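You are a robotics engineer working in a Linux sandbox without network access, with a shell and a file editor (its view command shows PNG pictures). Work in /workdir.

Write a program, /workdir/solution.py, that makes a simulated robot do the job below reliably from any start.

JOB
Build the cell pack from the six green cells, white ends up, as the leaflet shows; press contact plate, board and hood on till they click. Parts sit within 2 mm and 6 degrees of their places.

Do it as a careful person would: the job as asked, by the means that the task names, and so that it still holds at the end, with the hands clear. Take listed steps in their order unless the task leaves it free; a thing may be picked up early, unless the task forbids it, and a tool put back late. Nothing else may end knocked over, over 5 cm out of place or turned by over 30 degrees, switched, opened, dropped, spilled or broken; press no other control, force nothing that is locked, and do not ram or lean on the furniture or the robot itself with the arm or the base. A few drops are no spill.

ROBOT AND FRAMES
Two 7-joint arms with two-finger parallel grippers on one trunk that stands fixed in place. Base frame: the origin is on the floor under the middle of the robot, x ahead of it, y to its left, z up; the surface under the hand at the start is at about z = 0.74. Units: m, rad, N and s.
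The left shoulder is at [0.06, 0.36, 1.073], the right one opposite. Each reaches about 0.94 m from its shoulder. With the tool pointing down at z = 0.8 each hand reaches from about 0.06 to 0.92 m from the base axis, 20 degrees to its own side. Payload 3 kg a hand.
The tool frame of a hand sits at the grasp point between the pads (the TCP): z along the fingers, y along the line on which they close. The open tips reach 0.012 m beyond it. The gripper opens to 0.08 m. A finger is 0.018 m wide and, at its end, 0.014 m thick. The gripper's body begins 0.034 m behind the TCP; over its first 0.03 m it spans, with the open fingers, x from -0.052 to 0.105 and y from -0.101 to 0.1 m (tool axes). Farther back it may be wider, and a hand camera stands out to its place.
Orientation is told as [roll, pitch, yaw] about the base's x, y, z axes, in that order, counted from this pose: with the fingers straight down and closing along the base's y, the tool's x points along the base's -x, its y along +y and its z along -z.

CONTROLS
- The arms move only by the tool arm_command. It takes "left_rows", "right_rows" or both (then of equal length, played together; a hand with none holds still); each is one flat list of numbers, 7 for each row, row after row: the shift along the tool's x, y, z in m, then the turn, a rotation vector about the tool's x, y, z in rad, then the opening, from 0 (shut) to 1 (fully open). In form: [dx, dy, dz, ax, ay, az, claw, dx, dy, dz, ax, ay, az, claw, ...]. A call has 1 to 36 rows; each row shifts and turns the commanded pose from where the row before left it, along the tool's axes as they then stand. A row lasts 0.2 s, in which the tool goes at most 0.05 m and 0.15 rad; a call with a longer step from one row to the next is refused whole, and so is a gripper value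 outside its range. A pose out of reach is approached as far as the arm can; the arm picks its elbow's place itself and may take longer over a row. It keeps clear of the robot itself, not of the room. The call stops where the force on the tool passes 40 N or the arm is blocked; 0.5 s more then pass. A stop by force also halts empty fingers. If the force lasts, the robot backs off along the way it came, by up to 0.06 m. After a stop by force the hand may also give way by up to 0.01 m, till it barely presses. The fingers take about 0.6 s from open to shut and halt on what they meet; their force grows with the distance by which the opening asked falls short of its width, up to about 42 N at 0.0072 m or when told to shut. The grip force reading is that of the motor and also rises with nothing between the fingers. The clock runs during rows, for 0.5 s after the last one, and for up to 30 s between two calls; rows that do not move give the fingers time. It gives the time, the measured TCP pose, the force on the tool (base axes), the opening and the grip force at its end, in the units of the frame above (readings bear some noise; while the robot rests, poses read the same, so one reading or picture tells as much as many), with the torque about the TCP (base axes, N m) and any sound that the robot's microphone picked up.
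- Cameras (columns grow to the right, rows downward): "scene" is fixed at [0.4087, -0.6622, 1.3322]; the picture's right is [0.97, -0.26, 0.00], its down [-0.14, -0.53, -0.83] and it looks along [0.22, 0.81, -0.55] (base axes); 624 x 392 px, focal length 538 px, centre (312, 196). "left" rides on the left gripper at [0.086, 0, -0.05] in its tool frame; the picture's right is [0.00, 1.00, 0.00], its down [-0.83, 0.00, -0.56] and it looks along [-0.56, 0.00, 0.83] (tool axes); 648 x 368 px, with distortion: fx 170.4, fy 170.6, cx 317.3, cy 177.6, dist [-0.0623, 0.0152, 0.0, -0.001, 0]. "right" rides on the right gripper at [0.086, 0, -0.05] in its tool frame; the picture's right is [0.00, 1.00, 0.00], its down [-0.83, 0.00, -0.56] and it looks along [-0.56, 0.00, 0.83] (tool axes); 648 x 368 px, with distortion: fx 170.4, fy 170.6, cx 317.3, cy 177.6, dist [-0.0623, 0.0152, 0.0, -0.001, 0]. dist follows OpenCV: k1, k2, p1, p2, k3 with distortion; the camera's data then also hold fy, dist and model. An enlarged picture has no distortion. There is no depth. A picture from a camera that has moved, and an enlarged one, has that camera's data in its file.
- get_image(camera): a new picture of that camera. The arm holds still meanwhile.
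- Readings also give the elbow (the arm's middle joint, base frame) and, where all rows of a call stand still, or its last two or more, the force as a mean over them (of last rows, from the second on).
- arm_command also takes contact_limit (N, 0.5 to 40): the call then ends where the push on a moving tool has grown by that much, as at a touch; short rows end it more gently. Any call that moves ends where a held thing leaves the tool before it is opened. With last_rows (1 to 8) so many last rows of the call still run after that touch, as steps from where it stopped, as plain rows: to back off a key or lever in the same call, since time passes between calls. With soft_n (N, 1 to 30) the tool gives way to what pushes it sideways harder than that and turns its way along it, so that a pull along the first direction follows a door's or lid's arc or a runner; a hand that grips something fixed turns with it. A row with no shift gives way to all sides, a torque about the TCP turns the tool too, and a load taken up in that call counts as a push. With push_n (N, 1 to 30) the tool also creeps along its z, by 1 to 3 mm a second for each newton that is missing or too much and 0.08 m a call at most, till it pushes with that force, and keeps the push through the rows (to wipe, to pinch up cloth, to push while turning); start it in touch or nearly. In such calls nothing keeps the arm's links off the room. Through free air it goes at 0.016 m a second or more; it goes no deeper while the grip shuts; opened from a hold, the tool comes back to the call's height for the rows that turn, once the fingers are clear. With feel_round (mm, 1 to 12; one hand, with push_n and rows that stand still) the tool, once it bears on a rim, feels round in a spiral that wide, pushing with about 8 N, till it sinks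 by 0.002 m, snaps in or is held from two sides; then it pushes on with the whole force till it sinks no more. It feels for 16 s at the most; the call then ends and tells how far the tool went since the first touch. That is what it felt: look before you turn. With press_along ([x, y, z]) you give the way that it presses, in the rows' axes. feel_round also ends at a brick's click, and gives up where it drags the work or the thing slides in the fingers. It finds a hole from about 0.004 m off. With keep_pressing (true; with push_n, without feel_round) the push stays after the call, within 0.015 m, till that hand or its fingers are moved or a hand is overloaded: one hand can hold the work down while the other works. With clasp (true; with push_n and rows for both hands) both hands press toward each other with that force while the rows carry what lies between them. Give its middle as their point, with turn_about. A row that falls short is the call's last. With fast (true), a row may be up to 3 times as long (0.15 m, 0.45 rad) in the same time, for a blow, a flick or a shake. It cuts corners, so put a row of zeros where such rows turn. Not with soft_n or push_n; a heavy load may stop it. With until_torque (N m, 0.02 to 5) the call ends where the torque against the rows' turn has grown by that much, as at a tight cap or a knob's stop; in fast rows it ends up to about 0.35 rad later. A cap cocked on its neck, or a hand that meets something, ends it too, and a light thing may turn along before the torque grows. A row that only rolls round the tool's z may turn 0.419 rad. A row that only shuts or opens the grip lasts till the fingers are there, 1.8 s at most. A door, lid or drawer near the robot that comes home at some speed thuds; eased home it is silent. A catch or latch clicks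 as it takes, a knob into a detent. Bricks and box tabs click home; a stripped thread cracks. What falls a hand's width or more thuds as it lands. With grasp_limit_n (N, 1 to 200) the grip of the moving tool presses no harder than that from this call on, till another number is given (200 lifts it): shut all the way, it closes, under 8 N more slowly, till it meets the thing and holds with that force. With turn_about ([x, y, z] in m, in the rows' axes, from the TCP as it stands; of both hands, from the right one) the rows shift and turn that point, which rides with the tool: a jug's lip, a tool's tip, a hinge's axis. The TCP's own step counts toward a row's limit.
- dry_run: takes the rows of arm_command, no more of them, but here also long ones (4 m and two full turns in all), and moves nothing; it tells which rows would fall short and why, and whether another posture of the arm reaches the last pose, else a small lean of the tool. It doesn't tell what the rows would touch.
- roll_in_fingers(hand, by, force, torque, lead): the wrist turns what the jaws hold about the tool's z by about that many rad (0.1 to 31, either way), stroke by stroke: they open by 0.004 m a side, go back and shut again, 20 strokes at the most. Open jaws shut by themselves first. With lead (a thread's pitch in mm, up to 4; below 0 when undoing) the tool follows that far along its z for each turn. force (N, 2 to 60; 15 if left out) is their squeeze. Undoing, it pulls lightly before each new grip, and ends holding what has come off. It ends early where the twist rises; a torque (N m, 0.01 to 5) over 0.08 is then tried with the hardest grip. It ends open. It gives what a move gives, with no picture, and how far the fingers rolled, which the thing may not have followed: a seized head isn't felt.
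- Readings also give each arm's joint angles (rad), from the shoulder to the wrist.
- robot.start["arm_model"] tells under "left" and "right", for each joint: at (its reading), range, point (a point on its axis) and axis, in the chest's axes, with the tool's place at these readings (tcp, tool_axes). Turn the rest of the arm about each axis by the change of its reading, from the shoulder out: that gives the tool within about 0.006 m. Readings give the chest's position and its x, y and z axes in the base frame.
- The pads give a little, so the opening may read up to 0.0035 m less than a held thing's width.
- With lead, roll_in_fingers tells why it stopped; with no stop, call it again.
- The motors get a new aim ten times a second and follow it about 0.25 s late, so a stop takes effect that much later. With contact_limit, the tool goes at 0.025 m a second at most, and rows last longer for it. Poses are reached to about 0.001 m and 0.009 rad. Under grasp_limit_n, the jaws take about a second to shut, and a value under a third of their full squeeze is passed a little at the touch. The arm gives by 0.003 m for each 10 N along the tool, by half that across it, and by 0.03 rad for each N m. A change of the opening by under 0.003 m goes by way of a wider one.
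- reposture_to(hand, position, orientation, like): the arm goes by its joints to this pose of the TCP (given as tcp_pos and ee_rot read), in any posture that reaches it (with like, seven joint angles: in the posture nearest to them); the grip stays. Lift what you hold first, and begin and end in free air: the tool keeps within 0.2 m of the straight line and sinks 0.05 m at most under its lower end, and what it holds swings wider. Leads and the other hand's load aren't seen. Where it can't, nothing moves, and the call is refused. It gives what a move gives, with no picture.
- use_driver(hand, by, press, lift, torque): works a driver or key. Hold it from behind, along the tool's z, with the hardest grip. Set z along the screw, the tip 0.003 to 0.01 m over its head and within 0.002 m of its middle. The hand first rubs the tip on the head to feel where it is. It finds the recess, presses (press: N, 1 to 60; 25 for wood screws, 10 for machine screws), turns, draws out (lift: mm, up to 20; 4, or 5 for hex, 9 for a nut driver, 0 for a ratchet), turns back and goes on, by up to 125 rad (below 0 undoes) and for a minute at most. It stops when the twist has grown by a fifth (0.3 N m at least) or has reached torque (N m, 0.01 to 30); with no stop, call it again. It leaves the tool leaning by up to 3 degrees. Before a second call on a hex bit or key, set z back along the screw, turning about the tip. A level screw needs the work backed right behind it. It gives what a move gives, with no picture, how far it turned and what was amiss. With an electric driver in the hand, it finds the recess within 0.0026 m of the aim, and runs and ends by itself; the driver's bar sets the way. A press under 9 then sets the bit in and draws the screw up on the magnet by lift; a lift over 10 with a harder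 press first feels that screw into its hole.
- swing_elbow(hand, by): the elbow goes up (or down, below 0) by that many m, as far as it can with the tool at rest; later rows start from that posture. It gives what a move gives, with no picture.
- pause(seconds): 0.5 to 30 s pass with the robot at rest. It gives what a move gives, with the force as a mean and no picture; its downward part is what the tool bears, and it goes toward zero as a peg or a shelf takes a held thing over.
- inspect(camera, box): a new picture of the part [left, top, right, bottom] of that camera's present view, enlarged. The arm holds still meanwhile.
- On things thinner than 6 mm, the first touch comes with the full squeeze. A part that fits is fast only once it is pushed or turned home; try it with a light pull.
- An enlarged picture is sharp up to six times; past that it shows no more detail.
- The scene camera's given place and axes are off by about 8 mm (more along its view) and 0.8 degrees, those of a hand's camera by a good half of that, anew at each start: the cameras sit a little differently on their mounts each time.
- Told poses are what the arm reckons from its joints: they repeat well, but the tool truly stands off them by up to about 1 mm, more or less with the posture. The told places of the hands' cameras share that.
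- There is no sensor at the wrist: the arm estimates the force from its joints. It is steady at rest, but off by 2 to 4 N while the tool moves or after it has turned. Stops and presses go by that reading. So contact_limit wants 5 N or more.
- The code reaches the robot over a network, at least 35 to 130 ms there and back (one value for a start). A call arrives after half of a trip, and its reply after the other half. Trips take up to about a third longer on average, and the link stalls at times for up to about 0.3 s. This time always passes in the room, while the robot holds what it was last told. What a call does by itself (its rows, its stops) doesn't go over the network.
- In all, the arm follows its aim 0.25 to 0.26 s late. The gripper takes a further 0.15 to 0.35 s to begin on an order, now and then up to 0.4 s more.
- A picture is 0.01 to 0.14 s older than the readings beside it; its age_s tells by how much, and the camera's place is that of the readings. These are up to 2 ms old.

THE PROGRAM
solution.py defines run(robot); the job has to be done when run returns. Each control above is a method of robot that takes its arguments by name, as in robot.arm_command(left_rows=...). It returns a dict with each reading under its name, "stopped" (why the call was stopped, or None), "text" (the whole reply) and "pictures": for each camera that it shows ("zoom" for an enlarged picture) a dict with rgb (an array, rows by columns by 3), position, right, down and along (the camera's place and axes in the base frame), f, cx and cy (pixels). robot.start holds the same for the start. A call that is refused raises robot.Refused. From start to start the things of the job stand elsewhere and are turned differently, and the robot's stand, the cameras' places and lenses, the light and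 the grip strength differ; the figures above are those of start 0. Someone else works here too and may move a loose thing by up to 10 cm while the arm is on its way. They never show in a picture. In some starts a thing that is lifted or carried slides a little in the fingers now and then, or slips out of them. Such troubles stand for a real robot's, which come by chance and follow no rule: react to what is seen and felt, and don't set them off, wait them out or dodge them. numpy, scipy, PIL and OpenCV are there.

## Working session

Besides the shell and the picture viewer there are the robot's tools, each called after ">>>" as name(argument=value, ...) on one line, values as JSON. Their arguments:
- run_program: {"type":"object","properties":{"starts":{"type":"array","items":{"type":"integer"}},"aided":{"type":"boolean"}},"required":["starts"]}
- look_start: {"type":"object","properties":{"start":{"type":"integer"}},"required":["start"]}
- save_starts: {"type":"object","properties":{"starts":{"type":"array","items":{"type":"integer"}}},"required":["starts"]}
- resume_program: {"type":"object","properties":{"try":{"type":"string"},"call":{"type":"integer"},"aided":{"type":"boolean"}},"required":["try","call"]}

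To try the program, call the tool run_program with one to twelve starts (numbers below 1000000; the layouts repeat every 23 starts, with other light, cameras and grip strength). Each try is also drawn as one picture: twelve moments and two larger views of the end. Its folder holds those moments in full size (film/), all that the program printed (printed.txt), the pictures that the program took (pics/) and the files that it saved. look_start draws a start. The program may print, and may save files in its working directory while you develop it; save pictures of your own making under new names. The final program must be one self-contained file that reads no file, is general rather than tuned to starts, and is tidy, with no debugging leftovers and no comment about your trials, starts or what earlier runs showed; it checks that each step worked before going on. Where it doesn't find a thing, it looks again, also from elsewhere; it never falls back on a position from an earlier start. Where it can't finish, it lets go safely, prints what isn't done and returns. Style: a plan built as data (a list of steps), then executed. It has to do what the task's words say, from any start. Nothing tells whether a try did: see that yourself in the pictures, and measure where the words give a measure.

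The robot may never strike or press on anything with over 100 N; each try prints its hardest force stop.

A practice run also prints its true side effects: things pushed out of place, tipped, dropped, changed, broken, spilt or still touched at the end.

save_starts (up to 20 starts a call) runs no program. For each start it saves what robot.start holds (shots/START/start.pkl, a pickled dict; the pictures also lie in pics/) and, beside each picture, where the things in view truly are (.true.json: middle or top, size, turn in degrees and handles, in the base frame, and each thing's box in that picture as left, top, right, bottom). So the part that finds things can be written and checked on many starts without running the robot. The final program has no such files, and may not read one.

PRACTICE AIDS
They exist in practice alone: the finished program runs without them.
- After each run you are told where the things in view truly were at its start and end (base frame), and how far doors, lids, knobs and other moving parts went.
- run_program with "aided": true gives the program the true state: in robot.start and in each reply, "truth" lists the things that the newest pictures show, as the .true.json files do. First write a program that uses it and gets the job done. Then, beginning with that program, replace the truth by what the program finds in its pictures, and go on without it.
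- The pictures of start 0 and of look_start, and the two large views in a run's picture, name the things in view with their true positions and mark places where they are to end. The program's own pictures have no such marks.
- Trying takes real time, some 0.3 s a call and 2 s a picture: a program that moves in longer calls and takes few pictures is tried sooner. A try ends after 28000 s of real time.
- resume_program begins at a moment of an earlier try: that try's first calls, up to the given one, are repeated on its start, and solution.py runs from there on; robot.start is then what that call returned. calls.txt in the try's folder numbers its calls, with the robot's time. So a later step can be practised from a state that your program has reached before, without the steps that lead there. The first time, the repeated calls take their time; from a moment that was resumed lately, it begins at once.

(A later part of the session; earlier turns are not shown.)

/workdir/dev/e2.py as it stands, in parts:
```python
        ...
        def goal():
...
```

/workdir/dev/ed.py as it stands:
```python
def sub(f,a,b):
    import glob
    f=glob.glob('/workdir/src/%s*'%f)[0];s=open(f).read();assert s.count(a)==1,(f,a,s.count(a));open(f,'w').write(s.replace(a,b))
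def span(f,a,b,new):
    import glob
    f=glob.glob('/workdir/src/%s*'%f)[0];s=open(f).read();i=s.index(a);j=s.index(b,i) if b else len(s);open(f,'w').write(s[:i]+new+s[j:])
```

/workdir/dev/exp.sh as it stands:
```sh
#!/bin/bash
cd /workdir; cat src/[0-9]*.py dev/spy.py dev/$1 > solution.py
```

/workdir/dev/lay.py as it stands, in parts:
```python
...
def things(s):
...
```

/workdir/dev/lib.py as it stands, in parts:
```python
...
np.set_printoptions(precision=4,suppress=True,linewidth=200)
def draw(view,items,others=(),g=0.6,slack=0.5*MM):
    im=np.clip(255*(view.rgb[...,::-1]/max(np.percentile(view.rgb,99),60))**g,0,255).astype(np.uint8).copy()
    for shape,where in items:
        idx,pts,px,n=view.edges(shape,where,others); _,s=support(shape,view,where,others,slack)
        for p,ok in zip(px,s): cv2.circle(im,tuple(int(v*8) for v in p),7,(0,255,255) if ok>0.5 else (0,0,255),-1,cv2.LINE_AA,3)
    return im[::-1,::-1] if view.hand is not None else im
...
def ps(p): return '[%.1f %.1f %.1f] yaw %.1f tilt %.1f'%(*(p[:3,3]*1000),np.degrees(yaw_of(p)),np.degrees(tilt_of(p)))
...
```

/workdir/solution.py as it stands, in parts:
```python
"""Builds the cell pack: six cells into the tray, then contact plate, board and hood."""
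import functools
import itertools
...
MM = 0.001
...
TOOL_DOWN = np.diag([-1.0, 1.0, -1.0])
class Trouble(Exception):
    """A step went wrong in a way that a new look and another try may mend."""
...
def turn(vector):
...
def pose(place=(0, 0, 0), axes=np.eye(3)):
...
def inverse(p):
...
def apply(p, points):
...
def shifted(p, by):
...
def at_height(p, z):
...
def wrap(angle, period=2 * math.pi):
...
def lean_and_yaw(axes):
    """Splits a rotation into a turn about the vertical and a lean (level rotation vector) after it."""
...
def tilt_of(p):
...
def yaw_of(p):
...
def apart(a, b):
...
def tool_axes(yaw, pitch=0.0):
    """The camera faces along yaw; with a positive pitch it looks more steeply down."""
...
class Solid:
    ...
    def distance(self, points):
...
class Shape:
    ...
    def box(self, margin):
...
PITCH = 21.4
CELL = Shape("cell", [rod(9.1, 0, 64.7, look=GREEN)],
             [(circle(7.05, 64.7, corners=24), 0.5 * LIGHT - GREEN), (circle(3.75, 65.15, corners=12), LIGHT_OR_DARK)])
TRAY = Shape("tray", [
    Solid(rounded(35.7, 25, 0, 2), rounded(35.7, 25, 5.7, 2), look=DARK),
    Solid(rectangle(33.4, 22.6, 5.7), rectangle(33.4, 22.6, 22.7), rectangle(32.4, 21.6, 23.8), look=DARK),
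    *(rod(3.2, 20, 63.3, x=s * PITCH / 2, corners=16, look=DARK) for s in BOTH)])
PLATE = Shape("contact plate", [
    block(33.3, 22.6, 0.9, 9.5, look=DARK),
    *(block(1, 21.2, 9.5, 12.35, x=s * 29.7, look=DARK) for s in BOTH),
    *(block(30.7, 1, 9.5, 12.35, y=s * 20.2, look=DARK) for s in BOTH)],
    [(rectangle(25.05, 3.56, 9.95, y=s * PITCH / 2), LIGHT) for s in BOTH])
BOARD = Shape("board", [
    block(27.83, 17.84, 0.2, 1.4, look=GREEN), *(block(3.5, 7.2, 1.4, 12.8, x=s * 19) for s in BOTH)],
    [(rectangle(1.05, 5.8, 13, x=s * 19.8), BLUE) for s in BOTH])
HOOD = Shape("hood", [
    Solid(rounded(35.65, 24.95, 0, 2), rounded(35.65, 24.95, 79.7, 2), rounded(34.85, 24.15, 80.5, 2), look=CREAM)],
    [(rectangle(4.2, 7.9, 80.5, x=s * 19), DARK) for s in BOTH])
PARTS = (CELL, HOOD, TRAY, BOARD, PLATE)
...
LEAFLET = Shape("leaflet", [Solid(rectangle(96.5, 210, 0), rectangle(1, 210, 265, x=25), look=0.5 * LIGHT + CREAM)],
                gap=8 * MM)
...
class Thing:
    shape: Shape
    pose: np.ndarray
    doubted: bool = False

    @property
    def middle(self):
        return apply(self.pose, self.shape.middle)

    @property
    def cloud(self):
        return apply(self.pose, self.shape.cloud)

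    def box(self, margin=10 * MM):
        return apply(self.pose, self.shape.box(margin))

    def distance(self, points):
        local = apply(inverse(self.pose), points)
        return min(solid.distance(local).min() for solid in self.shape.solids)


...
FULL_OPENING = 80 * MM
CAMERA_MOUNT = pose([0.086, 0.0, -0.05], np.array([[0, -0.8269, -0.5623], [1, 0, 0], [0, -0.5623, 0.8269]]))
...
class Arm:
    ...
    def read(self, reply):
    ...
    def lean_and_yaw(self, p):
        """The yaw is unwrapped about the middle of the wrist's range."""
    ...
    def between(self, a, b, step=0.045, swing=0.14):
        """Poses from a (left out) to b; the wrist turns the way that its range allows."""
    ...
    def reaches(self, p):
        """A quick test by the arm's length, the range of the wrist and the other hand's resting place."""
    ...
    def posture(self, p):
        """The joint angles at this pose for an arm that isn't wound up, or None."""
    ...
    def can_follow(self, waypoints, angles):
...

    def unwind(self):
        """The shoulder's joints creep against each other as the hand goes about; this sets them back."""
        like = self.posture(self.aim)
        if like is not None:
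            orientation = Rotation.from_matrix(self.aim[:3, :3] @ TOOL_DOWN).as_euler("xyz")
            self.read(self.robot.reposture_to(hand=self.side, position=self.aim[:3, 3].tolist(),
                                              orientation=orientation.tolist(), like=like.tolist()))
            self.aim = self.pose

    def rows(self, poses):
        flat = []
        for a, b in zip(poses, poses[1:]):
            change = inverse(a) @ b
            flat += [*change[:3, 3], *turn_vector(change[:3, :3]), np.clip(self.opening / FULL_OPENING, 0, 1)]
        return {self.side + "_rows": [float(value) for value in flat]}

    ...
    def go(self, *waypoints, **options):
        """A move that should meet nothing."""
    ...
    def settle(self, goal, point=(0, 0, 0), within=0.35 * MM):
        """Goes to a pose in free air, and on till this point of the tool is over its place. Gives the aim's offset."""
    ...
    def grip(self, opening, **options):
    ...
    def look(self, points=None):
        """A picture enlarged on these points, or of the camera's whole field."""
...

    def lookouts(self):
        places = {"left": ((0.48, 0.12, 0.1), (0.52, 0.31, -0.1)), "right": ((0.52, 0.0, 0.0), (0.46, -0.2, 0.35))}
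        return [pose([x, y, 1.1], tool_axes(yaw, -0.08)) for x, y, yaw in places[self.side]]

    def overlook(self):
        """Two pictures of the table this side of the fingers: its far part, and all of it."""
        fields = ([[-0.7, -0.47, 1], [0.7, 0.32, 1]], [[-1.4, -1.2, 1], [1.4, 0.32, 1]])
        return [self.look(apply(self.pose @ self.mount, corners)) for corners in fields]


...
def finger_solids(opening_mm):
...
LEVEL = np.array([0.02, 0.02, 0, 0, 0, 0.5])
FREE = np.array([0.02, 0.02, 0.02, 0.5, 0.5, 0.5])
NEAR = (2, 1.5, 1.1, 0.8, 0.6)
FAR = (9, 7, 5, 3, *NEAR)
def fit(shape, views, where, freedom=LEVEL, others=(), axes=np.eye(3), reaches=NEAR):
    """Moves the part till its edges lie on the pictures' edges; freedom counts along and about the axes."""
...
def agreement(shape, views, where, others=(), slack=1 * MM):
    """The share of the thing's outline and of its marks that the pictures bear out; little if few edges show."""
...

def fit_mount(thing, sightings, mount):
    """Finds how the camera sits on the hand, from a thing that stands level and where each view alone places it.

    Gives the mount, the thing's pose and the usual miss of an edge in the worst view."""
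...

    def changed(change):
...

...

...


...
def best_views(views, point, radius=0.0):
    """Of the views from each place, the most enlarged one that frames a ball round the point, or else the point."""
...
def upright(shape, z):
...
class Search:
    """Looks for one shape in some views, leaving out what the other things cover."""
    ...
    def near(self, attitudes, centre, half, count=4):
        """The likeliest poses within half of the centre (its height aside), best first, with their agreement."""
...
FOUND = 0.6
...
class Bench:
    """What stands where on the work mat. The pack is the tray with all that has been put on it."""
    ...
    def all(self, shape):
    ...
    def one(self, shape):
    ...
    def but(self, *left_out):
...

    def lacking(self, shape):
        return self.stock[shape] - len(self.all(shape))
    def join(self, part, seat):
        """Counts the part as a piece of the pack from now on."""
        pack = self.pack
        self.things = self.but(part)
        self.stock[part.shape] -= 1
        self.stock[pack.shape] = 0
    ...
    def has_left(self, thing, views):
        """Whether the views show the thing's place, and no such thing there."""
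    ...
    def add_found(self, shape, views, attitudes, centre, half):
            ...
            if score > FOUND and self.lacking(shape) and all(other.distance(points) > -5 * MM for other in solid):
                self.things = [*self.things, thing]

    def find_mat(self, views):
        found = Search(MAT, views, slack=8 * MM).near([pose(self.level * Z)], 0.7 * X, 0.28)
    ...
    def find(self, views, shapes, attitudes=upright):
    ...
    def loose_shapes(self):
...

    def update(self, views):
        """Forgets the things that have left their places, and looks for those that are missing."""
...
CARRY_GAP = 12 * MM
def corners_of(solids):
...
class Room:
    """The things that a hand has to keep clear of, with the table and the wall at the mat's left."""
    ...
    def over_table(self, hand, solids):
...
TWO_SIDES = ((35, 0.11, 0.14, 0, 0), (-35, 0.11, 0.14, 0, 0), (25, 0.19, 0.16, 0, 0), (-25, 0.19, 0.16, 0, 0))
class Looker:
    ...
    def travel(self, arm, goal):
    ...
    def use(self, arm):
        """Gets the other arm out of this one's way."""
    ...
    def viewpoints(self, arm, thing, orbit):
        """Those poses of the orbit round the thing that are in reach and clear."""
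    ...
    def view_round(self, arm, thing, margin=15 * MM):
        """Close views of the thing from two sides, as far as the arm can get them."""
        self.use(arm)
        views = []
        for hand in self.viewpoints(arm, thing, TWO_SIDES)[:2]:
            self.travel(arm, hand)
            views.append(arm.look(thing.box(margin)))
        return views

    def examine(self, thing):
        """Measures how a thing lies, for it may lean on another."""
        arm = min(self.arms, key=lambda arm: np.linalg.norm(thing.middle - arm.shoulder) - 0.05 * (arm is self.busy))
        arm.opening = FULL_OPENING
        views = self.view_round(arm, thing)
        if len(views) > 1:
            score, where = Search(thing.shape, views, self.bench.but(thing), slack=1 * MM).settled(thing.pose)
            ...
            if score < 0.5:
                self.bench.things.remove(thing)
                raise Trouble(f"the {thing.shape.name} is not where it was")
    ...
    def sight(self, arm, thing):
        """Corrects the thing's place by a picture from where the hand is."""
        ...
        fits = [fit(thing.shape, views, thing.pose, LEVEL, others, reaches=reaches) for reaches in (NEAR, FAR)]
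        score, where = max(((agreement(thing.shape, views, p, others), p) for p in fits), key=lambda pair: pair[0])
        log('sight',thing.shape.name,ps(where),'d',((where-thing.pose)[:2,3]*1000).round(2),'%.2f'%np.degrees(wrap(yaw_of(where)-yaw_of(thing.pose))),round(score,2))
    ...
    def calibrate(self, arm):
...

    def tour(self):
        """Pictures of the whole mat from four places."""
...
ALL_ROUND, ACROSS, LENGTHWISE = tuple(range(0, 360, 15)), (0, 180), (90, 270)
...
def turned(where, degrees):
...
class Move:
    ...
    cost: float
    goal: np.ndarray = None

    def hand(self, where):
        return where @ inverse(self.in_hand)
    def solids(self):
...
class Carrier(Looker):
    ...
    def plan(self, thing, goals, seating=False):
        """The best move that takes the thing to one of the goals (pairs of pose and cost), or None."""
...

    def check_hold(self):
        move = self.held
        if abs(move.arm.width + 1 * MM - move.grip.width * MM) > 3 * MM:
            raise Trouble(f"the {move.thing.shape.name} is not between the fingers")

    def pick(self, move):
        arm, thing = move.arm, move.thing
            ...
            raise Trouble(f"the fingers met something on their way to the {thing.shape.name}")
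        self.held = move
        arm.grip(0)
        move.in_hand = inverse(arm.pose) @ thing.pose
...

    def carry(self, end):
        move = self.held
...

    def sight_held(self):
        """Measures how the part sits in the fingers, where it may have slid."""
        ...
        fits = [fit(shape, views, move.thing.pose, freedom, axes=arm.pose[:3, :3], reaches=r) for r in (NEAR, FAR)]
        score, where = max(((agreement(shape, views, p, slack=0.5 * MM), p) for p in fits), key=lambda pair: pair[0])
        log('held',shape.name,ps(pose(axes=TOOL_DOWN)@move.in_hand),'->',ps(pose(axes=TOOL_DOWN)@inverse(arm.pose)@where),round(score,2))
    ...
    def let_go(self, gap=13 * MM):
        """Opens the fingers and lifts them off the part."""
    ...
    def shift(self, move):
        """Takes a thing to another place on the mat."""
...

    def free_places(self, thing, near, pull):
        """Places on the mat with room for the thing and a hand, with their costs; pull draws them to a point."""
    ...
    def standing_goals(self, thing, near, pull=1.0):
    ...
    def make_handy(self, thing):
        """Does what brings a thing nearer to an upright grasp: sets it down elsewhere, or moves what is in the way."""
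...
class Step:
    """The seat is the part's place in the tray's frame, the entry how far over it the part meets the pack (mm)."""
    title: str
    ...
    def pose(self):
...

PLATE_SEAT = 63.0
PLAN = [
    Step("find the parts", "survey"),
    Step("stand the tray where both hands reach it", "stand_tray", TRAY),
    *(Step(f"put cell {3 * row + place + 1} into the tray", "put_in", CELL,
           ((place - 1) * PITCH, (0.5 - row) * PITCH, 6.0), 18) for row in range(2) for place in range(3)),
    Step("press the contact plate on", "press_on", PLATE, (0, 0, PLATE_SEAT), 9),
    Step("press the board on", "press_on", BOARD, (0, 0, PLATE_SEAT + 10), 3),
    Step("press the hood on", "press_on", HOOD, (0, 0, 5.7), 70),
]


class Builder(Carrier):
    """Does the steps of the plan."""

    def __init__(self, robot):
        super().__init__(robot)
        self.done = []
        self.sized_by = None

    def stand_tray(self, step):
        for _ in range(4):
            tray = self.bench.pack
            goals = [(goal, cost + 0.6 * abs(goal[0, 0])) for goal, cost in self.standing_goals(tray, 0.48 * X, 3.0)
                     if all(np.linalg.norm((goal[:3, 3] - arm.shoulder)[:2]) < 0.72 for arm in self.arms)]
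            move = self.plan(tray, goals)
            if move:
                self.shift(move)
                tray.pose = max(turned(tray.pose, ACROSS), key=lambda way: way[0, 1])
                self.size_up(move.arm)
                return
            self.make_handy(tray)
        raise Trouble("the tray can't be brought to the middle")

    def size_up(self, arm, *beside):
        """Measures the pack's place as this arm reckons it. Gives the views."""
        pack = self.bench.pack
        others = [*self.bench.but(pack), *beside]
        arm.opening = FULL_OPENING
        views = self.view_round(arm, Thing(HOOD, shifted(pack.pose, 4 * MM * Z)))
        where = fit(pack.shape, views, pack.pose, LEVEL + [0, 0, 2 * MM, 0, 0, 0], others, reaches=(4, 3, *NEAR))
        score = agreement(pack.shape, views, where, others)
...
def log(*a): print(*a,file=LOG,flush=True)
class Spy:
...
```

```bash
cd /workdir && cat > /tmp/p1.py <<'EOF'
exec(open('/workdir/dev/ed.py').read())
# arms
span('20','    def unwind(self):','    def rows(self','''    def unwind(self):
        """The shoulder's joints creep against each other as the hand goes about; this sets them back, if it can."""
        like = self.posture(self.aim)
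        if like is not None:
            orientation = Rotation.from_matrix(self.aim[:3, :3] @ TOOL_DOWN).as_euler("xyz")
            with contextlib.suppress(self.robot.Refused):
                self.read(self.robot.reposture_to(hand=self.side, position=self.aim[:3, 3].tolist(),
                                                  orientation=orientation.tolist(), like=like.tolist()))
                self.aim = self.pose

''')
sub('10','import functools','import contextlib\nimport functools')
span('20','    def lookouts(self):','    def overlook','''    def lookouts(self, attempt=0):
        """Poses high over the table; they differ from one attempt to the next."""
        places = {"left": ((0.48, 0.12, 0.1), (0.52, 0.31, -0.1)), "right": ((0.52, 0.0, 0.0), (0.46, -0.2, 0.35))}
        ahead = ((0, 0), (-0.1, 0), (0.12, -0.08), (-0.06, 0.1))[attempt % 4]
        poses = [pose([x + more, y, 1.1], tool_axes(yaw, -0.08)) for (x, y, yaw), more in zip(places[self.side], ahead)]
        return [p for p in poses if self.posture(p) is not None]

''')
# vision: best of several fits
sub('30','def fit_mount(','''def best_fit(shape, views, poses, others=(), slack=1 * MM):
    """The agreement of the pose that agrees best, and that pose."""
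    return max(((agreement(shape, views, p, others, slack), p) for p in poses), key=lambda pair: pair[0])


def fit_mount(''')
sub('60','max(((agreement(thing.shape, views, p, others), p) for p in fits), key=lambda pair: pair[0])','best_fit(thing.shape, views, fits, others)')
sub('70','max(((agreement(shape, views, p, slack=0.5 * MM), p) for p in fits), key=lambda pair: pair[0])','best_fit(shape, views, fits, slack=0.5 * MM)')
# bench
sub('40','''    def lacking(self, shape):''','''    def forget(self, *things):
        self.things = self.but(*things)

    def lacking(self, shape):''')
sub('40','        self.things = self.but(part)\n','        self.forget(part)\n')
span('40','    def update(self, views):',None,'''    def find_on_pack(self, views, shape, heights):
        """Looks for a part that has fallen on or into the pack, at these heights over the table."""
        for pack in self.all(self.pack_shape):
            ways = [way for z in heights for way in upright(shape, self.level + z)]
            found = Search(shape, views, self.but(pack)).near(ways, pack.middle, 30 * MM, 8)
            if found and self.lacking(shape):
                views = best_views(views, pack.middle, pack.shape.radius)
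                score, where = best_fit(shape, views, [where for _, where in found], self.things, 2.5 * MM)
                log('on pack',shape.name,ps(inverse(pack.pose)@where),round(score,2))
                if score > FOUND:
                    self.things = [*self.things, Thing(shape, where)]

    def update(self, views, *trusted):
        """Forgets the things that have left their places, and looks for those that are missing."""
        gone = [thing for thing in self.but(*self.all(LEAFLET), *trusted) if self.has_left(thing, views)]
        for t in gone: log('gone',t.shape.name,ps(t.pose))
        wanted = [*self.loose_shapes(), *(thing.shape for thing in gone)] if self.things else list(self.stock)
        self.forget(*gone)
        self.find(views, [shape for shape in self.stock if shape in wanted or not self.all(shape)])
''')
sub('40','''                self.things = [*self.things, thing]
''','''                self.things = [*self.things, thing]
                log('found',shape.name,ps(where),round(score,2))
''')
sub('60','self.bench.things.remove(thing)','self.bench.forget(thing)')
span('60','    def tour(self):',None,'''    def tour(self, attempt=0):
        """Pictures of the whole mat from four places."""
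        views = []
        for arm in sorted(self.arms, key=lambda arm: arm is not self.busy):
            self.use(arm)
            arm.opening = FULL_OPENING
            for lookout in arm.lookouts(attempt):
                self.travel(arm, lookout)
                views += arm.overlook()
        return views

    def survey(self, _step):
        for arm in self.arms:
            if arm.mount is CAMERA_MOUNT:
                self.calibrate(arm)
        views, bench = self.tour(), Bench()
        bench.find_mat(views)
        bench.update(views)
        self.bench, self.arms[0].wall = bench, Room(bench).wall
        for attempt in range(1, 4):
            if any(map(bench.lacking, PARTS)):
                bench.update(self.tour(attempt))
        for shape in PARTS:
            bench.one(shape)
''')
# carrying
span('70','    def carry(self, end):','    def sight_held','''    def way_to(self, end):
        """The loaded hand's waypoints from where it is, if the arm can follow them."""
        arm = self.held.arm
        path = self.path(self.held, arm.aim, end)
        return path if path and arm.can_follow([arm.aim, *path], arm.angles) else None

    def carry(self, end):
        path = self.way_to(end)
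        if not path:
            raise Trouble(f"there is no free way for the {self.held.thing.shape.name}")
        self.held.arm.go(*path, end, step=0.022, swing=0.125)
        self.check_hold()

''')
span('70','    def check_hold(self):','    def pick(','''    def check_hold(self):
        move = self.held
        if abs(move.arm.width - move.width) > 2 * MM:
            raise Trouble(f"the {move.thing.shape.name} has slipped")

''')
sub('70','''    goal: np.ndarray = None
''','''    goal: np.ndarray = None
    width: float = None
''')
span('70','''        self.held = move
        arm.grip(0)''','    def way_to','''        self.held, move.width = move, arm.grip(0)
        if abs(move.width + 1 * MM - move.grip.width * MM) > 3 * MM:
            arm.grip(move.grip.opening)
            self.held = None
            raise Trouble(f"the fingers did not get hold of the {thing.shape.name}")
        move.in_hand = inverse(arm.pose) @ thing.pose
        move.in_hand = shifted(move.in_hand, -apply(move.in_hand, thing.shape.middle) * Y)

''')
sub('70','''    def free_places(self''','''    def put_away(self):
        """Lowers the held part onto a free place, or else where it is, till it is borne, and lets go."""
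        move = self.held
        arm, thing = move.arm, move.thing
        move.width, thing.pose = arm.width, arm.aim @ move.in_hand
        height = arm.aim[2, 3] - Room(self.bench).over_table(arm.aim, move.solids())
        for place, _ in self.free_places(thing, 0.5 * X + 0.2 * arm.sign * Y, 1.0):
            end = at_height(shifted(arm.aim, place - thing.middle), height + CARRY_GAP)
            if arm.reaches(end) and self.way_to(end):
                self.carry(end)
                break
        arm.move(at_height(arm.aim, height - 5 * MM), step=0.003, contact_limit=5)
        self.let_go()

    def empty_hand(self):
        """Leaves the hand empty and high up. The part that it had will have to be found anew."""
        move, arm = self.held, self.busy
        if move:
            self.bench.forget(move.thing)
            if arm.grip(0) > 3 * MM:
                self.put_away()
            self.held = None
        if arm.aim[2, 3] < arm.rest[2, 3]:
            up = [p for p in arm.between(arm.aim, at_height(arm.aim, arm.rest[2, 3]), 0.02) if arm.reaches(p)]
            arm.go(*up[-1:])

    def free_places(self''')
# building
span('80','PLATE_SEAT = 63.0',None,'''PLAN = [
    Step("find the parts", "survey"),
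    Step("stand the tray where both hands reach it", "stand_tray", TRAY),
    *(Step(f"put cell {3 * row + place + 1} into the tray", "put_in", CELL,
           seat=((place - 1) * PITCH, (0.5 - row) * PITCH, 6.0), entry=18, face=65.1)
      for row in range(2) for place in range(3)),
    Step("press the contact plate on", "press_on", PLATE, seat=(0, 0, 63.0), entry=9, face=9.9, spread=7),
    Step("press the board on", "press_on", BOARD, seat=(0, 0, 73.2), entry=3, face=12.9, spread=24),
    Step("press the hood on", "press_on", HOOD, seat=(0, 0, 5.7), entry=70, face=80.5, spread=24),
]
ATTEMPTS = 7
PUSHES = (10, 18, 26)


class Builder(Carrier):
    """Does the steps of the plan."""

    def __init__(self, robot):
        super().__init__(robot)
        self.sized_by = None

    def stand_tray(self, _step):
        for _ in range(4):
            tray = self.bench.pack
            goals = [(goal, cost + 0.6 * abs(goal[0, 0])) for goal, cost in self.standing_goals(tray, 0.48 * X, 3.0)
                     if all(np.linalg.norm((goal[:3, 3] - arm.shoulder)[:2]) < 0.72 for arm in self.arms)]
            move = self.plan(tray, goals)
            if move:
                self.shift(move)
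                self.size_up(move.arm)
                return
            self.make_handy(tray)
        raise Trouble("the tray can't be brought to the middle")

    def size_up(self, arm):
        """Measures the pack's place as this arm reckons it. Gives the views."""
        pack = self.bench.pack
        others = self.bench.but(pack)
        if pack.shape is TRAY:
            pack.pose = max(turned(pack.pose, ACROSS), key=lambda way: way[0, 1])
        views = self.view_round(arm, Thing(HOOD, shifted(pack.pose, 4 * MM * Z)))
        where = fit(pack.shape, views, pack.pose, LEVEL + [0, 0, 2 * MM, 0, 0, 0], others, reaches=(4, 3, *NEAR))
        score = agreement(pack.shape, views, where, others)
        log('size',ps(where),'d',((where-pack.pose)[:3,3]*1000).round(2),round(score,2))
        if score < 0.45:
            raise Trouble("the pack is not where it was")
        pack.pose, self.sized_by = where, arm
        return views

    def seats(self, step):
        """The poses in the room in which the part sits right."""
        return turned(self.bench.pack.pose @ step.pose, ALL_ROUND if step.shape.is_round else ACROSS)

    def over_pack(self, seat):
        pack = self.bench.pack
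        return at_height(seat, pack.pose[2, 3] + pack.shape.height + CARRY_GAP)

    def in_line(self, step, part, distance=3 * MM, degrees=6):
        """Whether the part is on this step's seat or right over it."""
        off = inverse(self.bench.pack.pose @ step.pose) @ part.pose
        angle = max(tilt_of(off), 0 if part.shape.is_round else abs(wrap(yaw_of(off), math.pi)))
        return (part.shape is step.shape and angle < math.radians(degrees)
                and np.linalg.norm(apply(off, part.shape.middle)[:2]) < distance)

    def on_seat(self, step):
        """The part that has got onto this step's seat already, or None."""
        return next((part for part in self.bench.all(step.shape) if self.in_line(step, part)), None)

    def fetch(self, step):
        """Takes up a part for this step, in a grasp with which it can be seated."""
        for _ in range(5):
            parts = [part for part in self.bench.all(step.shape) if not any(self.in_line(s, part) for s in PLAN)]
            if not parts:
                raise Trouble(f"no loose {step.shape.name} is in sight")
            parts.sort(key=lambda part: apart(part.pose, self.bench.pack.pose))
            if step.shape in (PLATE, BOARD) or tilt_of(parts[0].pose) > 0.01:
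                self.examine(parts[0])
            burdens = self.burdens(parts[0])
            goals = [(self.over_pack(seat), 0) for seat in self.seats(step)]
            move = None if burdens else self.plan(parts[0], goals, seating=True)
            if move:
                if self.sized_by is not move.arm:
                    self.size_up(move.arm)
                self.pick(move)
                return move.thing
            self.make_handy((burdens or parts)[0])
        raise Trouble(f"the {step.shape.name} can't be taken up upright")

    def burdens(self, part):
        """The loose parts that lie on this one."""
        above = np.vstack([part.cloud + rise * Z for rise in np.arange(2, 22, 1.5) * MM])
        return [other for other in self.bench.but(part) if other.shape in PARTS and other.middle[2] > part.middle[2]
                and apart(other.pose, part.pose) < 0.1 and other.distance(above) < 0]

    def seating_hand(self, step):
        """The hand's pose with the held part on its seat."""
        move = self.held
        yaw = yaw_of(move.arm.aim @ move.in_hand)
        seat = min(self.seats(step), key=lambda seat: abs(wrap(yaw_of(seat) - yaw)))
        return move.hand(pose(seat[:3, 3], turn(yaw * Z)) if step.shape.is_round else seat)

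    def shortfall(self, step, hand):
        """How far over its seat the part is to stop: the fingers don't fit between the cells."""
        if step.shape is not CELL:
            return -2 * MM
        tops = self.bench.pack.pose[2, 3] + (step.seat[2] + step.face + 0.8) * MM
        short = tops - apply(hand, corners_of(finger_solids(18)))[:, 2].min()
        if short > (step.entry - 3) * MM:
            raise Trouble("the cell sits too deep in the fingers to reach its pocket")
        return short

    def lower(self, step, snug):
        """Brings the held part over the pack and lowers it into its place, or till it stops within snug of that."""
        move = self.held
        arm, hand = move.arm, move.hand(move.goal)
        aside = 0 if step.shape.is_round else 1.6 * np.abs(apply(move.in_hand, step.shape.corners)[:, 0]).max()
        viewpoint = shifted(hand, -aside * hand[:3, 0])
        self.carry(viewpoint)
        for _ in range(3):
            self.sight_held()
            self.sight(arm, self.bench.pack)
            hand = self.seating_hand(step)
            end = shifted(hand, self.shortfall(step, hand) * Z)
            arm.go(at_height(hand, arm.aim[2, 3]), step=0.02)
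            offset = arm.settle(shifted(hand, (step.entry + 4) * MM * Z), move.in_hand[:3, 3])
            self.check_hold()
            arm.move(*[shifted(end, offset)] * 2, step=0.003, contact_limit=6)
            self.check_hold()
            log('DOWN',((arm.pose-end)[:3,3]*1000).round(2),'short %.1f'%((end-hand)[2,3]*1000))
            if arm.pose[2, 3] - end[2, 3] < snug:
                return
            arm.go(at_height(arm.aim, viewpoint[2, 3]), viewpoint, viewpoint, step=0.02)
            self.check_hold()
        raise Trouble(f"the {step.shape.name} doesn't go into its place")

    def push_home(self, arm, clicks, pushes=PUSHES):
        """Pushes harder and harder till there have been more than so many clicks. Tells whether there were."""
        for force in pushes:
            arm.move(*[arm.aim] * 8, push_n=force)
            log('PUSH',force,'%.1f'%(arm.pose[2,3]*1000),arm.clicks-clicks)
            if arm.clicks > clicks:
                break
        arm.move(*[arm.aim] * 5, push_n=2)
        return arm.clicks > clicks

    def press_down(self, arm, step, part):
        """Presses on the top of a part that lies on its seat, with the finger tips."""
        hands = turned(part.pose @ pose((step.face + 12) * MM * Z, TOOL_DOWN), LENGTHWISE)
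        hands = [pose(hand[:3, 3], tool_axes(arm.lean_and_yaw(hand)[1])) for hand in hands]
        hand = min(hands, key=lambda hand: (not arm.reaches(hand), abs(arm.lean_and_yaw(hand)[1])))
        arm.opening = step.spread * MM
        self.travel(arm, shifted(hand, 30 * MM * Z))
        offset, clicks = arm.settle(shifted(hand, 5 * MM * Z), within=0.8 * MM), arm.clicks
        lowest = self.bench.pack.pose[2, 3] + (step.seat[2] + step.face + 12 - 3) * MM
        if not arm.move(*[at_height(shifted(hand, offset), lowest)] * 2, step=0.003, contact_limit=6):
            raise Trouble(f"the fingers feel no {step.shape.name} on the pack")
        self.push_home(arm, clicks, PUSHES[:1] if step.shape is CELL else PUSHES)
        arm.go(shifted(arm.aim, 30 * MM * Z), step=0.02)

    def confirm(self, step, part, pressed):
        """Checks by sight that the part sits on its seat, presses it down if need be, and counts it to the pack."""
        arm, pack = self.busy, self.bench.pack
        for _ in range(3):
            views = self.size_up(arm)
            seat, others = pack.pose @ step.pose, self.bench.but(part, None if step.shape is CELL else pack)
            starts = [part.pose] + [shifted(seat, rise * MM * Z) for rise in range(0, min(step.entry, 18), 5)]
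            fits = [fit(step.shape, views, start, NEARLY_LEVEL, others, reaches=(3, *NEAR)) for start in starts]
            score, part.pose = best_fit(step.shape, views, fits, others)
            log('REL',step.shape.name,ps(inverse(seat)@part.pose),round(score,2),pressed)
            if score < FOUND or not self.in_line(step, part):
                self.bench.forget(part)
                raise Trouble(f"the {step.shape.name} is not on its seat")
            if pressed and self.in_line(step, part, 2 * MM, 4) and part.pose[2, 3] - seat[2, 3] < 1.5 * MM:
                self.bench.join(part, step.pose)
                return
            self.press_down(arm, step, part)
            pressed = True
        raise Trouble(f"the {step.shape.name} doesn't go home")

    def put_in(self, step):
        """A cell is let go once its foot is in the pocket, and slides down the rest of it."""
        cell = self.on_seat(step)
        if cell is None:
            cell = self.fetch(step)
            self.lower(step, 1.2 * MM)
            cell.pose = self.bench.pack.pose @ step.pose
            self.let_go()
        self.confirm(step, cell, pressed=True)

    def press_on(self, step):
        part, clicked = self.on_seat(step), False
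        if part is None:
            part = self.fetch(step)
            clicks = self.busy.clicks
            self.lower(step, 8 * MM)
            clicked = self.push_home(self.busy, clicks)
            part.pose = self.bench.pack.pose @ step.pose
            self.let_go(8 * MM)
        self.confirm(step, part, pressed=clicked)

    def recover(self, step, attempt):
        """Empties the hand and finds out afresh where everything is, also a part that has fallen."""
        self.empty_hand()
        if step.shape is None:
            return
        bench, views, self.sized_by = self.bench, self.tour(attempt), None
        bench.update(views, *bench.all(bench.pack_shape))
        bench.find(views, (CELL, HOOD, TRAY), lying)
        if bench.lacking(step.shape):
            heights = np.linspace(step.seat[2], step.seat[2] + step.entry, math.ceil(step.entry / 10) + 1)
            bench.find_on_pack(views, step.shape, heights * MM)
        if any(bench.has_left(pack, views) for pack in bench.all(bench.pack_shape)):
            bench.update(views)

    def do(self, step):
        """Tries a step, with a new look at the bench after each trouble. Tells whether it got done."""
        for attempt in range(ATTEMPTS):
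            try:
                log('STEP',step.title,attempt)
                if attempt:
                    self.recover(step, attempt)
                getattr(self, step.action)(step)
                return True
            except (Trouble, self.robot.Refused) as trouble:
                log('TROUBLE',trouble)
                print(f"{step.title}: {trouble}")
        return False

    def withdraw(self):
        """Lets go of what is still held and takes both hands away from the work."""
        for action in (self.empty_hand, *(functools.partial(self.park, arm) for arm in self.arms)):
            try:
                action()
            except (Trouble, self.robot.Refused) as trouble:
                print(f"take the hands away: {trouble}")


def run(robot):
    builder = Builder(robot)
    undone = list(itertools.dropwhile(builder.do, PLAN))
    builder.withdraw()
    print("Not done: " + "; ".join(step.title for step in undone) if undone else "The cell pack is built.")
''')
span('80','    """The seat is the part','    @property','''    """A step of the plan. For a part that goes on the pack it gives, in mm: its seat in the tray's frame, how far
    over that it enters the pack, and the height of the face to press on, with the fingers' spread for that."""
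    title: str
    action: str
    shape: Shape = None
    seat: tuple = (0, 0, 0)
    entry: int = 0
    face: float = 0
    spread: float = 0

''')
sub('30','NEAR = (2,','NEARLY_LEVEL = np.array([0.02, 0.02, 0.02, 0.03, 0.03, 0.5])\nNEAR = (2,')
sub('60','''        self.use(arm)
        views = []
        for hand in self.viewpoints(arm, thing, TWO_SIDES)[:2]:
            self.travel(arm, hand)
            views.append(arm.look(thing.box(margin)))
        return views
''','''        self.use(arm)
        arm.opening, views = FULL_OPENING, []
        for hand in self.viewpoints(arm, thing, TWO_SIDES)[:2]:
            self.travel(arm, hand)
            views.append(arm.look(thing.box(margin)))
        return views or [arm.look(thing.box(margin))]
''')
sub('60','''        arm.opening = FULL_OPENING
        views = self.view_round(arm, thing)
''','''        views = self.view_round(arm, thing)
''')
EOF
python3 /tmp/p1.py && cat > dev/e8.py <<'EOF'
_run=run
def run(robot):
    robot=Spy(robot); t=time.time()
    try: _run(robot)
    except Exception:
        import traceback; log('CRASH',traceback.format_exc()); raise
    log('END calls',robot.n,'real %.0f'%(time.time()-t),'cpu %.0f'%time.process_time())
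EOF
sed -i 's/^def draw(/def log(*a): print(*a)\ndef draw(/' dev/lib.py
dev/exp.sh e8.py && (cd /tmp && python3 -c "import runpy; runpy.run_path('/workdir/solution.py')") && python3 dev/lay2.py | cut -c1-220 | head -30
```

```text
0 cam [ 0.4087 -0.6622  1.3322] tray (0.73,-0.05|71) plate (0.54,0.03|96) board (0.75,-0.17|-13) hood (0.60,-0.20|-130) rest (0.81,-0.07|-90) leaf  stand (0.76,0.25|-90)
     cells (0.83,0.30) (0.55,0.18) (0.62,0.09) (0.72,0.12) (0.61,0.15) (0.77,0.08)
1 cam [ 0.3984 -0.5728  1.3558] tray (0.73,0.06|-50) plate (0.55,-0.02|57) board (0.76,-0.09|-18 TILT4 z0.749) hood (0.72,-0.20|64) rest (0.81,-0.10|-74) leaf  stand (0.76,0.25|-90)
     cells (0.84,0.28) (0.82,0.38) (0.84,0.16) (0.69,0.38) (0.64,0.11) (0.66,0.19)
2 cam [0.3756 0.0752 1.7366] tray (0.54,0.22|23) plate (0.69,-0.18|77) board (0.61,-0.12|-156) hood (0.76,0.03|-170) rest (0.76,-0.07|-90) leaf (0.93,0.06|-90) stand (0.71,0.25|-90)
     cells (0.58,0.13) (0.71,0.11) (0.78,0.11) (0.79,0.34) (0.62,0.41) (0.62,0.07)
3 cam [0.4054 0.0715 1.7315] tray (0.77,0.11|-157) plate (0.71,-0.04|135) board (0.74,-0.03|-92 TILT16 z0.755) hood (0.55,-0.08|159) rest (0.81,-0.03|-90) leaf  stand 
     cells (0.85,0.35) (0.58,0.01) (0.66,0.22) (0.73,0.18) (0.59,0.10) (0.64,0.15)
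4 cam [ 0.2753 -0.9277  1.61  ] tray (0.76,0.02|-23) plate (0.66,-0.08|-100) board (0.67,0.03|118) hood (0.69,-0.29|-123) rest (0.76,-0.07|-90) leaf  stand (0.71,0.25|-90)
     cells (0.76,0.13) (0.59,-0.03) (0.60,0.12) (0.73,0.37) (0.56,0.08) (0.51,0.17)
5 cam [ 0.1787 -0.7784  1.5889] tray (0.69,0.09|-84) plate (0.59,-0.16|-162) board (0.55,-0.01|43) hood (0.68,-0.05|-95) rest (0.76,-0.03|-90) leaf (0.91,-0.01|-92) stand (0.71,0.30|-90)
     cells (0.54,0.32) (0.85,0.35) (0.90,0.29) (0.58,0.32) (0.62,0.11) (0.49,0.20)
6 cam [ 0.2048 -0.5202  1.6914] tray (0.60,0.30|78) plate (0.55,0.08|128) board (0.77,-0.14|179) hood (0.67,-0.16|15) rest  leaf  stand (0.76,0.30|-90)
     cells (0.68,0.14) (0.62,0.08) (0.66,0.10) (0.74,0.17) (0.72,0.09) (0.85,0.35)
7 cam [-0.052  -0.7051  1.5033] tray (0.75,0.06|-12) plate (0.70,-0.06|-89) board (0.71,-0.03|-105) hood (0.76,-0.20|-24) rest  leaf  stand (0.81,0.25|-90)
     cells (0.66,0.03) (0.80,-0.11) (0.89,0.10) (0.66,0.14) (0.94,0.32) (0.82,0.10)
8 cam [ 0.3007 -0.8958  1.6235] tray (0.68,0.01|116) plate (0.84,-0.21|-62) board (0.74,-0.08|90 TILT5 z0.749) hood (0.73,-0.25|163) rest (0.73,-0.14|-97) leaf (0.98,0.06|-90) stand (0.76,0.25|-90)
     cells (0.62,0.11) (0.62,0.24) (0.78,0.04) (0.67,0.16) (0.81,0.38) (0.85,0.31)
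9 cam [0.4669 0.1733 1.7342] tray (0.79,-0.12|162) plate (0.69,-0.12|-121) board (0.67,0.02|21) hood (0.64,0.18|11) rest (0.81,0.03|-90) leaf  stand (0.76,0.35|-90)
     cells (0.76,0.21) (0.72,0.17) (0.73,0.47) (0.87,0.42) (0.76,0.11) (0.65,0.26)
10 cam [ 0.2999 -0.9691  1.1264] tray (0.70,-0.14|78) plate (0.57,0.14|-71) board (0.67,0.02|15) hood (0.56,0.04|93) rest (0.76,-0.03|-90) leaf  stand (0.71,0.30|-90)
     cells (0.72,0.12) (0.63,0.33) (0.68,0.11) (0.84,0.38) (0.64,0.16) (0.79,0.43)
11 cam [ 0.3648 -0.0209  1.7467] tray (0.48,0.15|41) plate (0.64,-0.05|-107) board (0.78,-0.13|-180 TILT16 z0.754) hood (0.64,-0.23|-167) rest (0.75,-0.11|-90) leaf (0.93,0.06|-90) stand (0.71,0.25|-90)
     cells (0.67,0.03) (0.78,0.11) (0.56,0.24) (0.74,0.02) (0.78,0.33) (0.55,0.05)
12 cam [0.3799 0.317  1.7699] tray (0.77,0.07|-81) plate (0.67,0.07|-12) board (0.62,-0.11|-44) hood (0.63,-0.19|-166) rest (0.76,-0.03|-90) leaf  stand (0.71,0.30|-90)
     cells (0.70,0.48) (0.69,0.14) (0.60,0.06) (0.85,0.48) (0.64,0.01) (0.57,0.25)
13 cam [ 0.1049 -0.2465  1.6086] tray (0.68,-0.17|-85) plate (0.61,0.15|123) board (0.66,-0.02|146) hood (0.75,-0.08|-178) rest  leaf  stand (0.71,0.35|-90)
     cells (0.64,0.06) (0.70,0.20) (0.74,0.17) (0.62,0.41) (0.76,0.54) (0.51,0.23)
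14 cam [ 0.2121 -0.8356  1.4879] tray (0.57,0.10|18) plate (0.58,0.22|104) board (0.55,0.18|-114 TILT16 z0.755) hood (0.72,-0.15|-71) rest (0.76,-0.03|-90) leaf  stand (0.71,0.30|-90)
     cells (0.53,0.33) (0.69,0.18) (0.77,0.10) (0.68,0.47) (0.54,0.39) (0.72,0.12)
```

```bash
cd /workdir && cat > /tmp/p2.py <<'EOF'
exec(open('/workdir/dev/ed.py').read())
span('80','            parts.sort(key=lambda part: apart(','        raise Trouble(f"the {step.shape.name} can\'t be taken up','''            parts.sort(key=lambda part: (tilt_of(part.pose) > 1, apart(part.pose, self.bench.pack.pose)))
            if step.shape in (PLATE, BOARD) or tilt_of(parts[0].pose) > 0.01:
                self.examine(parts[0])
            goals = [(self.over_pack(seat), 0) for seat in self.seats(step)]
            moves = (self.plan(part, goals, seating=True) for part in parts if not self.burdens(part))
            move = next(filter(None, moves), None)
            if move:
                if self.sized_by is not move.arm:
                    self.size_up(move.arm)
                self.pick(move)
                return move.thing
            self.make_handy((self.burdens(parts[0]) or parts)[0])
''')
span('80','def run(robot):',None,'''def run(robot):
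    builder, to_do = Builder(robot), list(PLAN)
    while to_do and builder.do(to_do[0]):
        to_do.pop(0)
    builder.withdraw()
    for step in to_do:
        print(f"Not done: {step.title}")
    if not to_do:
        print("The cell pack is built.")
''')
EOF
python3 /tmp/p2.py; dev/exp.sh e8.py
```

```text
(no output)
```

>>> run_program(starts=[2,3,7,19])

```text
start 2: the program ran to its end; ended at 529 s after 416 calls; force stops 0; side effects: none; picture: runs/016_start2/film.png
truly, at the start (base frame, m): cell tray middle [0.543, 0.217, 0.772], turned 23.0 degrees; green cell middle [0.581, 0.133, 0.773], turned -2.0 degrees; green cell middle [0.707, 0.112, 0.773], turned -100.0 degrees; green cell middle [0.779, 0.109, 0.773], turned -153.0 degrees; green cell middle [0.786, 0.341, 0.773], turned 156.0 degrees; green cell middle [0.623, 0.405, 0.773], turned -116.0 degrees; green cell middle [0.617, 0.07, 0.773], turned 139.0 degrees; contact plate middle [0.691, -0.18, 0.746], turned 77.0 degrees; usb board middle [0.607, -0.12, 0.746], turned -156.0 degrees; case hood middle [0.759, 0.031, 0.78], turned -170.0 degrees; dead cell middle [0.686, 0.322, 0.778], turned -90.0 degrees; board rest middle [0.76, -0.075, 0.747], turned -90.0 degrees; cell stand middle [0.71, 0.25, 0.749], turned -90.0 degrees; dead cell middle [0.734, 0.226, 0.778], turned -90.0 degrees; leaflet middle [0.929, 0.06, 0.873], turned -90.0 degrees; battery cover middle [0.7, -0.436, 0.755], turned -90.0 degrees
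truly, at the end (base frame, m): cell tray middle [0.473, -0.002, 0.772], turned 89.0 degrees; green cell middle [0.484, -0.002, 0.779], turned -3.0 degrees; green cell middle [0.484, -0.023, 0.779], turned -101.0 degrees; green cell middle [0.463, 0.019, 0.779], turned -146.0 degrees; green cell middle [0.463, -0.002, 0.779], turned 155.0 degrees; green cell middle [0.598, 0.334, 0.749], turned 162.0 degrees; green cell middle [0.484, 0.02, 0.779], turned 139.0 degrees; contact plate middle [0.691, -0.18, 0.746], turned 77.0 degrees; usb board middle [0.607, -0.12, 0.746], turned -156.0 degrees; case hood middle [0.759, 0.031, 0.78], turned -170.0 degrees; dead cell middle [0.686, 0.322, 0.778], turned -90.0 degrees; battery cover middle [0.7, -0.436, 0.755], turned -90.0 degrees; cell stand middle [0.71, 0.25, 0.749], turned -90.0 degrees; dead cell middle [0.734, 0.226, 0.778], turned -90.0 degrees; wide parts rest middle [0.7, -0.52, 0.746], turned -90.0 degrees; circuit board middle [0.7, -0.52, 0.755], turned -90.0 degrees
put cell 4 into the tray: the left hand did not get where it should (stopped in row 7 (left hand): the held thing left the tool)
put cell 4 into the tray: the left hand did not get where it should (stopped in row 14 (left hand): the held thing left the tool)
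put cell 4 into the tray: the right hand did not get where it should (stopped in row 8 (right hand): the held thing left the tool)
put cell 5 into the tray: the left hand did not get where it should (stopped in row 11 (left hand): the held thing left the tool)
put cell 6 into the tray: no hand can get at the cell
put cell 6 into the tray: no hand can get at the cell
put cell 6 into the tray: no hand can get at the cell
put cell 6 into the tray: no hand can get at the cell
put cell 6 into the tray: no hand can get at the cell
put cell 6 into the tray: no hand can get at the cell
put cell 6 into the tray: no hand can get at the cell
Not done: put cell 6 into the tray
Not done: press the contact plate on
Not done: press the board on
Not done: press the hood on

start 3: the program ran to its end; ended at 503 s after 345 calls; force stops 0; side effects: none; picture: runs/016_start3/film.png
truly, at the start (base frame, m): cell tray middle [0.771, 0.114, 0.772], turned -157.0 degrees; green cell middle [0.851, 0.348, 0.773], turned -56.0 degrees; green cell middle [0.585, 0.015, 0.773], turned 109.0 degrees; green cell middle [0.659, 0.223, 0.773], turned -102.0 degrees; green cell middle [0.734, 0.179, 0.773], turned 97.0 degrees; green cell middle [0.594, 0.104, 0.773], turned 62.0 degrees; green cell middle [0.641, 0.151, 0.773], turned -123.0 degrees; contact plate middle [0.709, -0.042, 0.746], turned 135.0 degrees; usb board middle [0.744, -0.025, 0.755], turned -92.0 degrees; case hood middle [0.552, -0.084, 0.78], turned 159.0 degrees; battery cover middle [0.75, -0.386, 0.755], turned -90.0 degrees; dead cell middle [0.736, 0.372, 0.778], turned -90.0 degrees; wide parts rest middle [0.75, -0.47, 0.746], turned -90.0 degrees; circuit board middle [0.75, -0.47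, 0.755], turned -90.0 degrees; board rest middle [0.81, -0.025, 0.747], turned -90.0 degrees; dead cell middle [0.784, 0.276, 0.778], turned -90.0 degrees
truly, at the end (base frame, m): cell tray middle [0.445, 0.067, 0.772], turned -90.0 degrees; green cell middle [0.434, 0.046, 0.779], turned -56.0 degrees; green cell middle [0.455, 0.089, 0.779], turned 107.0 degrees; green cell middle [0.434, 0.089, 0.779], turned -101.0 degrees; green cell middle [0.434, 0.067, 0.779], turned 99.0 degrees; green cell middle [0.455, 0.067, 0.779], turned 60.0 degrees; green cell middle [0.455, 0.046, 0.779], turned -122.0 degrees; contact plate middle [0.445, 0.067, 0.81], turned 90.0 degrees; usb board middle [0.445, 0.067, 0.82], turned -90.0 degrees; case hood middle [0.445, 0.067, 0.786], turned -90.0 degrees; dead cell middle [0.736, 0.372, 0.778], turned -90.0 degrees; battery cover middle [0.75, -0.386, 0.755], turned -90.0 degrees; cell stand middle [0.76, 0.3, 0.749], turned -90.0 degrees; dead cell middle [0.784, 0.276, 0.778], turned -90.0 degrees; circuit board middle [0.75, -0.47, 0.755], turned -90.0 degrees; wide parts rest middle [0.75, -0.47, 0.746], turned -90.0 degrees
put cell 5 into the tray: the left hand did not get where it should (stopped in row 11 (left hand): the held thing left the tool)
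press the board on: the board is not where it was
The cell pack is built.

start 7: the program ran to its end; ended at 784 s after 542 calls; force stops 0; side effects: none; picture: runs/016_start7/film.png
truly, at the start (base frame, m): cell tray middle [0.746, 0.063, 0.772], turned -12.0 degrees; green cell middle [0.661, 0.031, 0.773], turned -53.0 degrees; green cell middle [0.8, -0.112, 0.773], turned -131.0 degrees; green cell middle [0.891, 0.102, 0.773], turned -26.0 degrees; green cell middle [0.658, 0.135, 0.773], turned -47.0 degrees; green cell middle [0.937, 0.324, 0.773], turned -1.0 degrees; green cell middle [0.82, 0.095, 0.773], turned -108.0 degrees; contact plate middle [0.705, -0.057, 0.746], turned -89.0 degrees; usb board middle [0.711, -0.03, 0.759], turned -105.0 degrees; case hood middle [0.762, -0.195, 0.78], turned -24.0 degrees; dead cell middle [0.786, 0.322, 0.778], turned -90.0 degrees; battery cover middle [0.8, -0.436, 0.755], turned -90.0 degrees; dead cell middle [0.834, 0.226, 0.778], turned -90.0 degrees; cell stand middle [0.81, 0.25, 0.749], turned -90.0 degrees
truly, at the end (base frame, m): cell tray middle [0.49, 0.002, 0.772], turned -90.0 degrees; green cell middle [0.501, 0.024, 0.779], turned -54.0 degrees; green cell middle [0.501, 0.002, 0.779], turned -131.0 degrees; green cell middle [0.48, 0.023, 0.779], turned -31.0 degrees; green cell middle [0.48, -0.02, 0.779], turned -57.0 degrees; green cell middle [0.479, 0.002, 0.779], turned -3.0 degrees; green cell middle [0.501, -0.019, 0.779], turned -108.0 degrees; contact plate middle [0.49, 0.002, 0.81], turned 91.0 degrees; usb board middle [0.49, 0.002, 0.82], turned -89.0 degrees; case hood middle [0.49, 0.002, 0.786], turned 90.0 degrees; dead cell middle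 [0.786, 0.322, 0.778], turned -90.0 degrees
stand the tray where both hands reach it: a cell nearby seems to have moved
stand the tray where both hands reach it: the left hand did not get where it should (stopped in row 26 (left hand): the held thing left the tool)
put cell 2 into the tray: the right hand did not get where it should (stopped in row 19 (right hand): the held thing left the tool)
put cell 4 into the tray: the left hand did not get where it should (stopped in row 12 (left hand): the held thing left the tool)
press the contact plate on: the contact plate is not where it was
press the board on: the left hand did not get where it should (stopped in row 12 (left hand): the held thing left the tool)
The cell pack is built.

start 19: the program ran to its end; ended at 478 s after 313 calls; force stops 0; side effects: none; picture: runs/016_start19/film.png
truly, at the start (base frame, m): cell tray middle [0.807, 0.091, 0.772], turned 106.0 degrees; green cell middle [0.888, 0.208, 0.773], turned -149.0 degrees; green cell middle [0.802, 0.02, 0.773], turned 1.0 degrees; green cell middle [0.629, 0.19, 0.773], turned 96.0 degrees; green cell middle [0.649, 0.304, 0.773], turned -100.0 degrees; green cell middle [0.646, 0.092, 0.773], turned 105.0 degrees; green cell middle [0.627, 0.25, 0.773], turned -162.0 degrees; contact plate middle [0.717, 0.043, 0.746], turned 48.0 degrees; usb board middle [0.788, -0.192, 0.746], turned 86.0 degrees; case hood middle [0.69, -0.191, 0.78], turned 53.0 degrees; battery cover middle [0.8, -0.386, 0.755], turned -90.0 degrees; wide parts rest middle [0.8, -0.47, 0.746], turned -90.0 degrees; circuit board middle [0.8, -0.47, 0.755], turned -90.0 degrees; dead cell middle [0.786, 0.372, 0.778], turned -90.0 degrees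; board rest middle [0.86, -0.025, 0.747], turned -90.0 degrees; dead cell middle [0.834, 0.276, 0.778], turned -90.0 degrees
truly, at the end (base frame, m): cell tray middle [0.491, 0.013, 0.772], turned 90.0 degrees; green cell middle [0.48, -0.009, 0.779], turned -149.0 degrees; green cell middle [0.48, 0.013, 0.779], turned 1.0 degrees; green cell middle [0.502, 0.013, 0.779], turned 96.0 degrees; green cell middle [0.48, 0.035, 0.779], turned -101.0 degrees; green cell middle [0.502, 0.034, 0.779], turned 104.0 degrees; green cell middle [0.501, -0.009, 0.779], turned -163.0 degrees; contact plate middle [0.491, 0.013, 0.81], turned -90.0 degrees; usb board middle [0.491, 0.013, 0.82], turned -91.0 degrees; case hood middle [0.491, 0.013, 0.786], turned 90.0 degrees; dead cell middle [0.786, 0.372, 0.778], turned -90.0 degrees
The cell pack is built.
```

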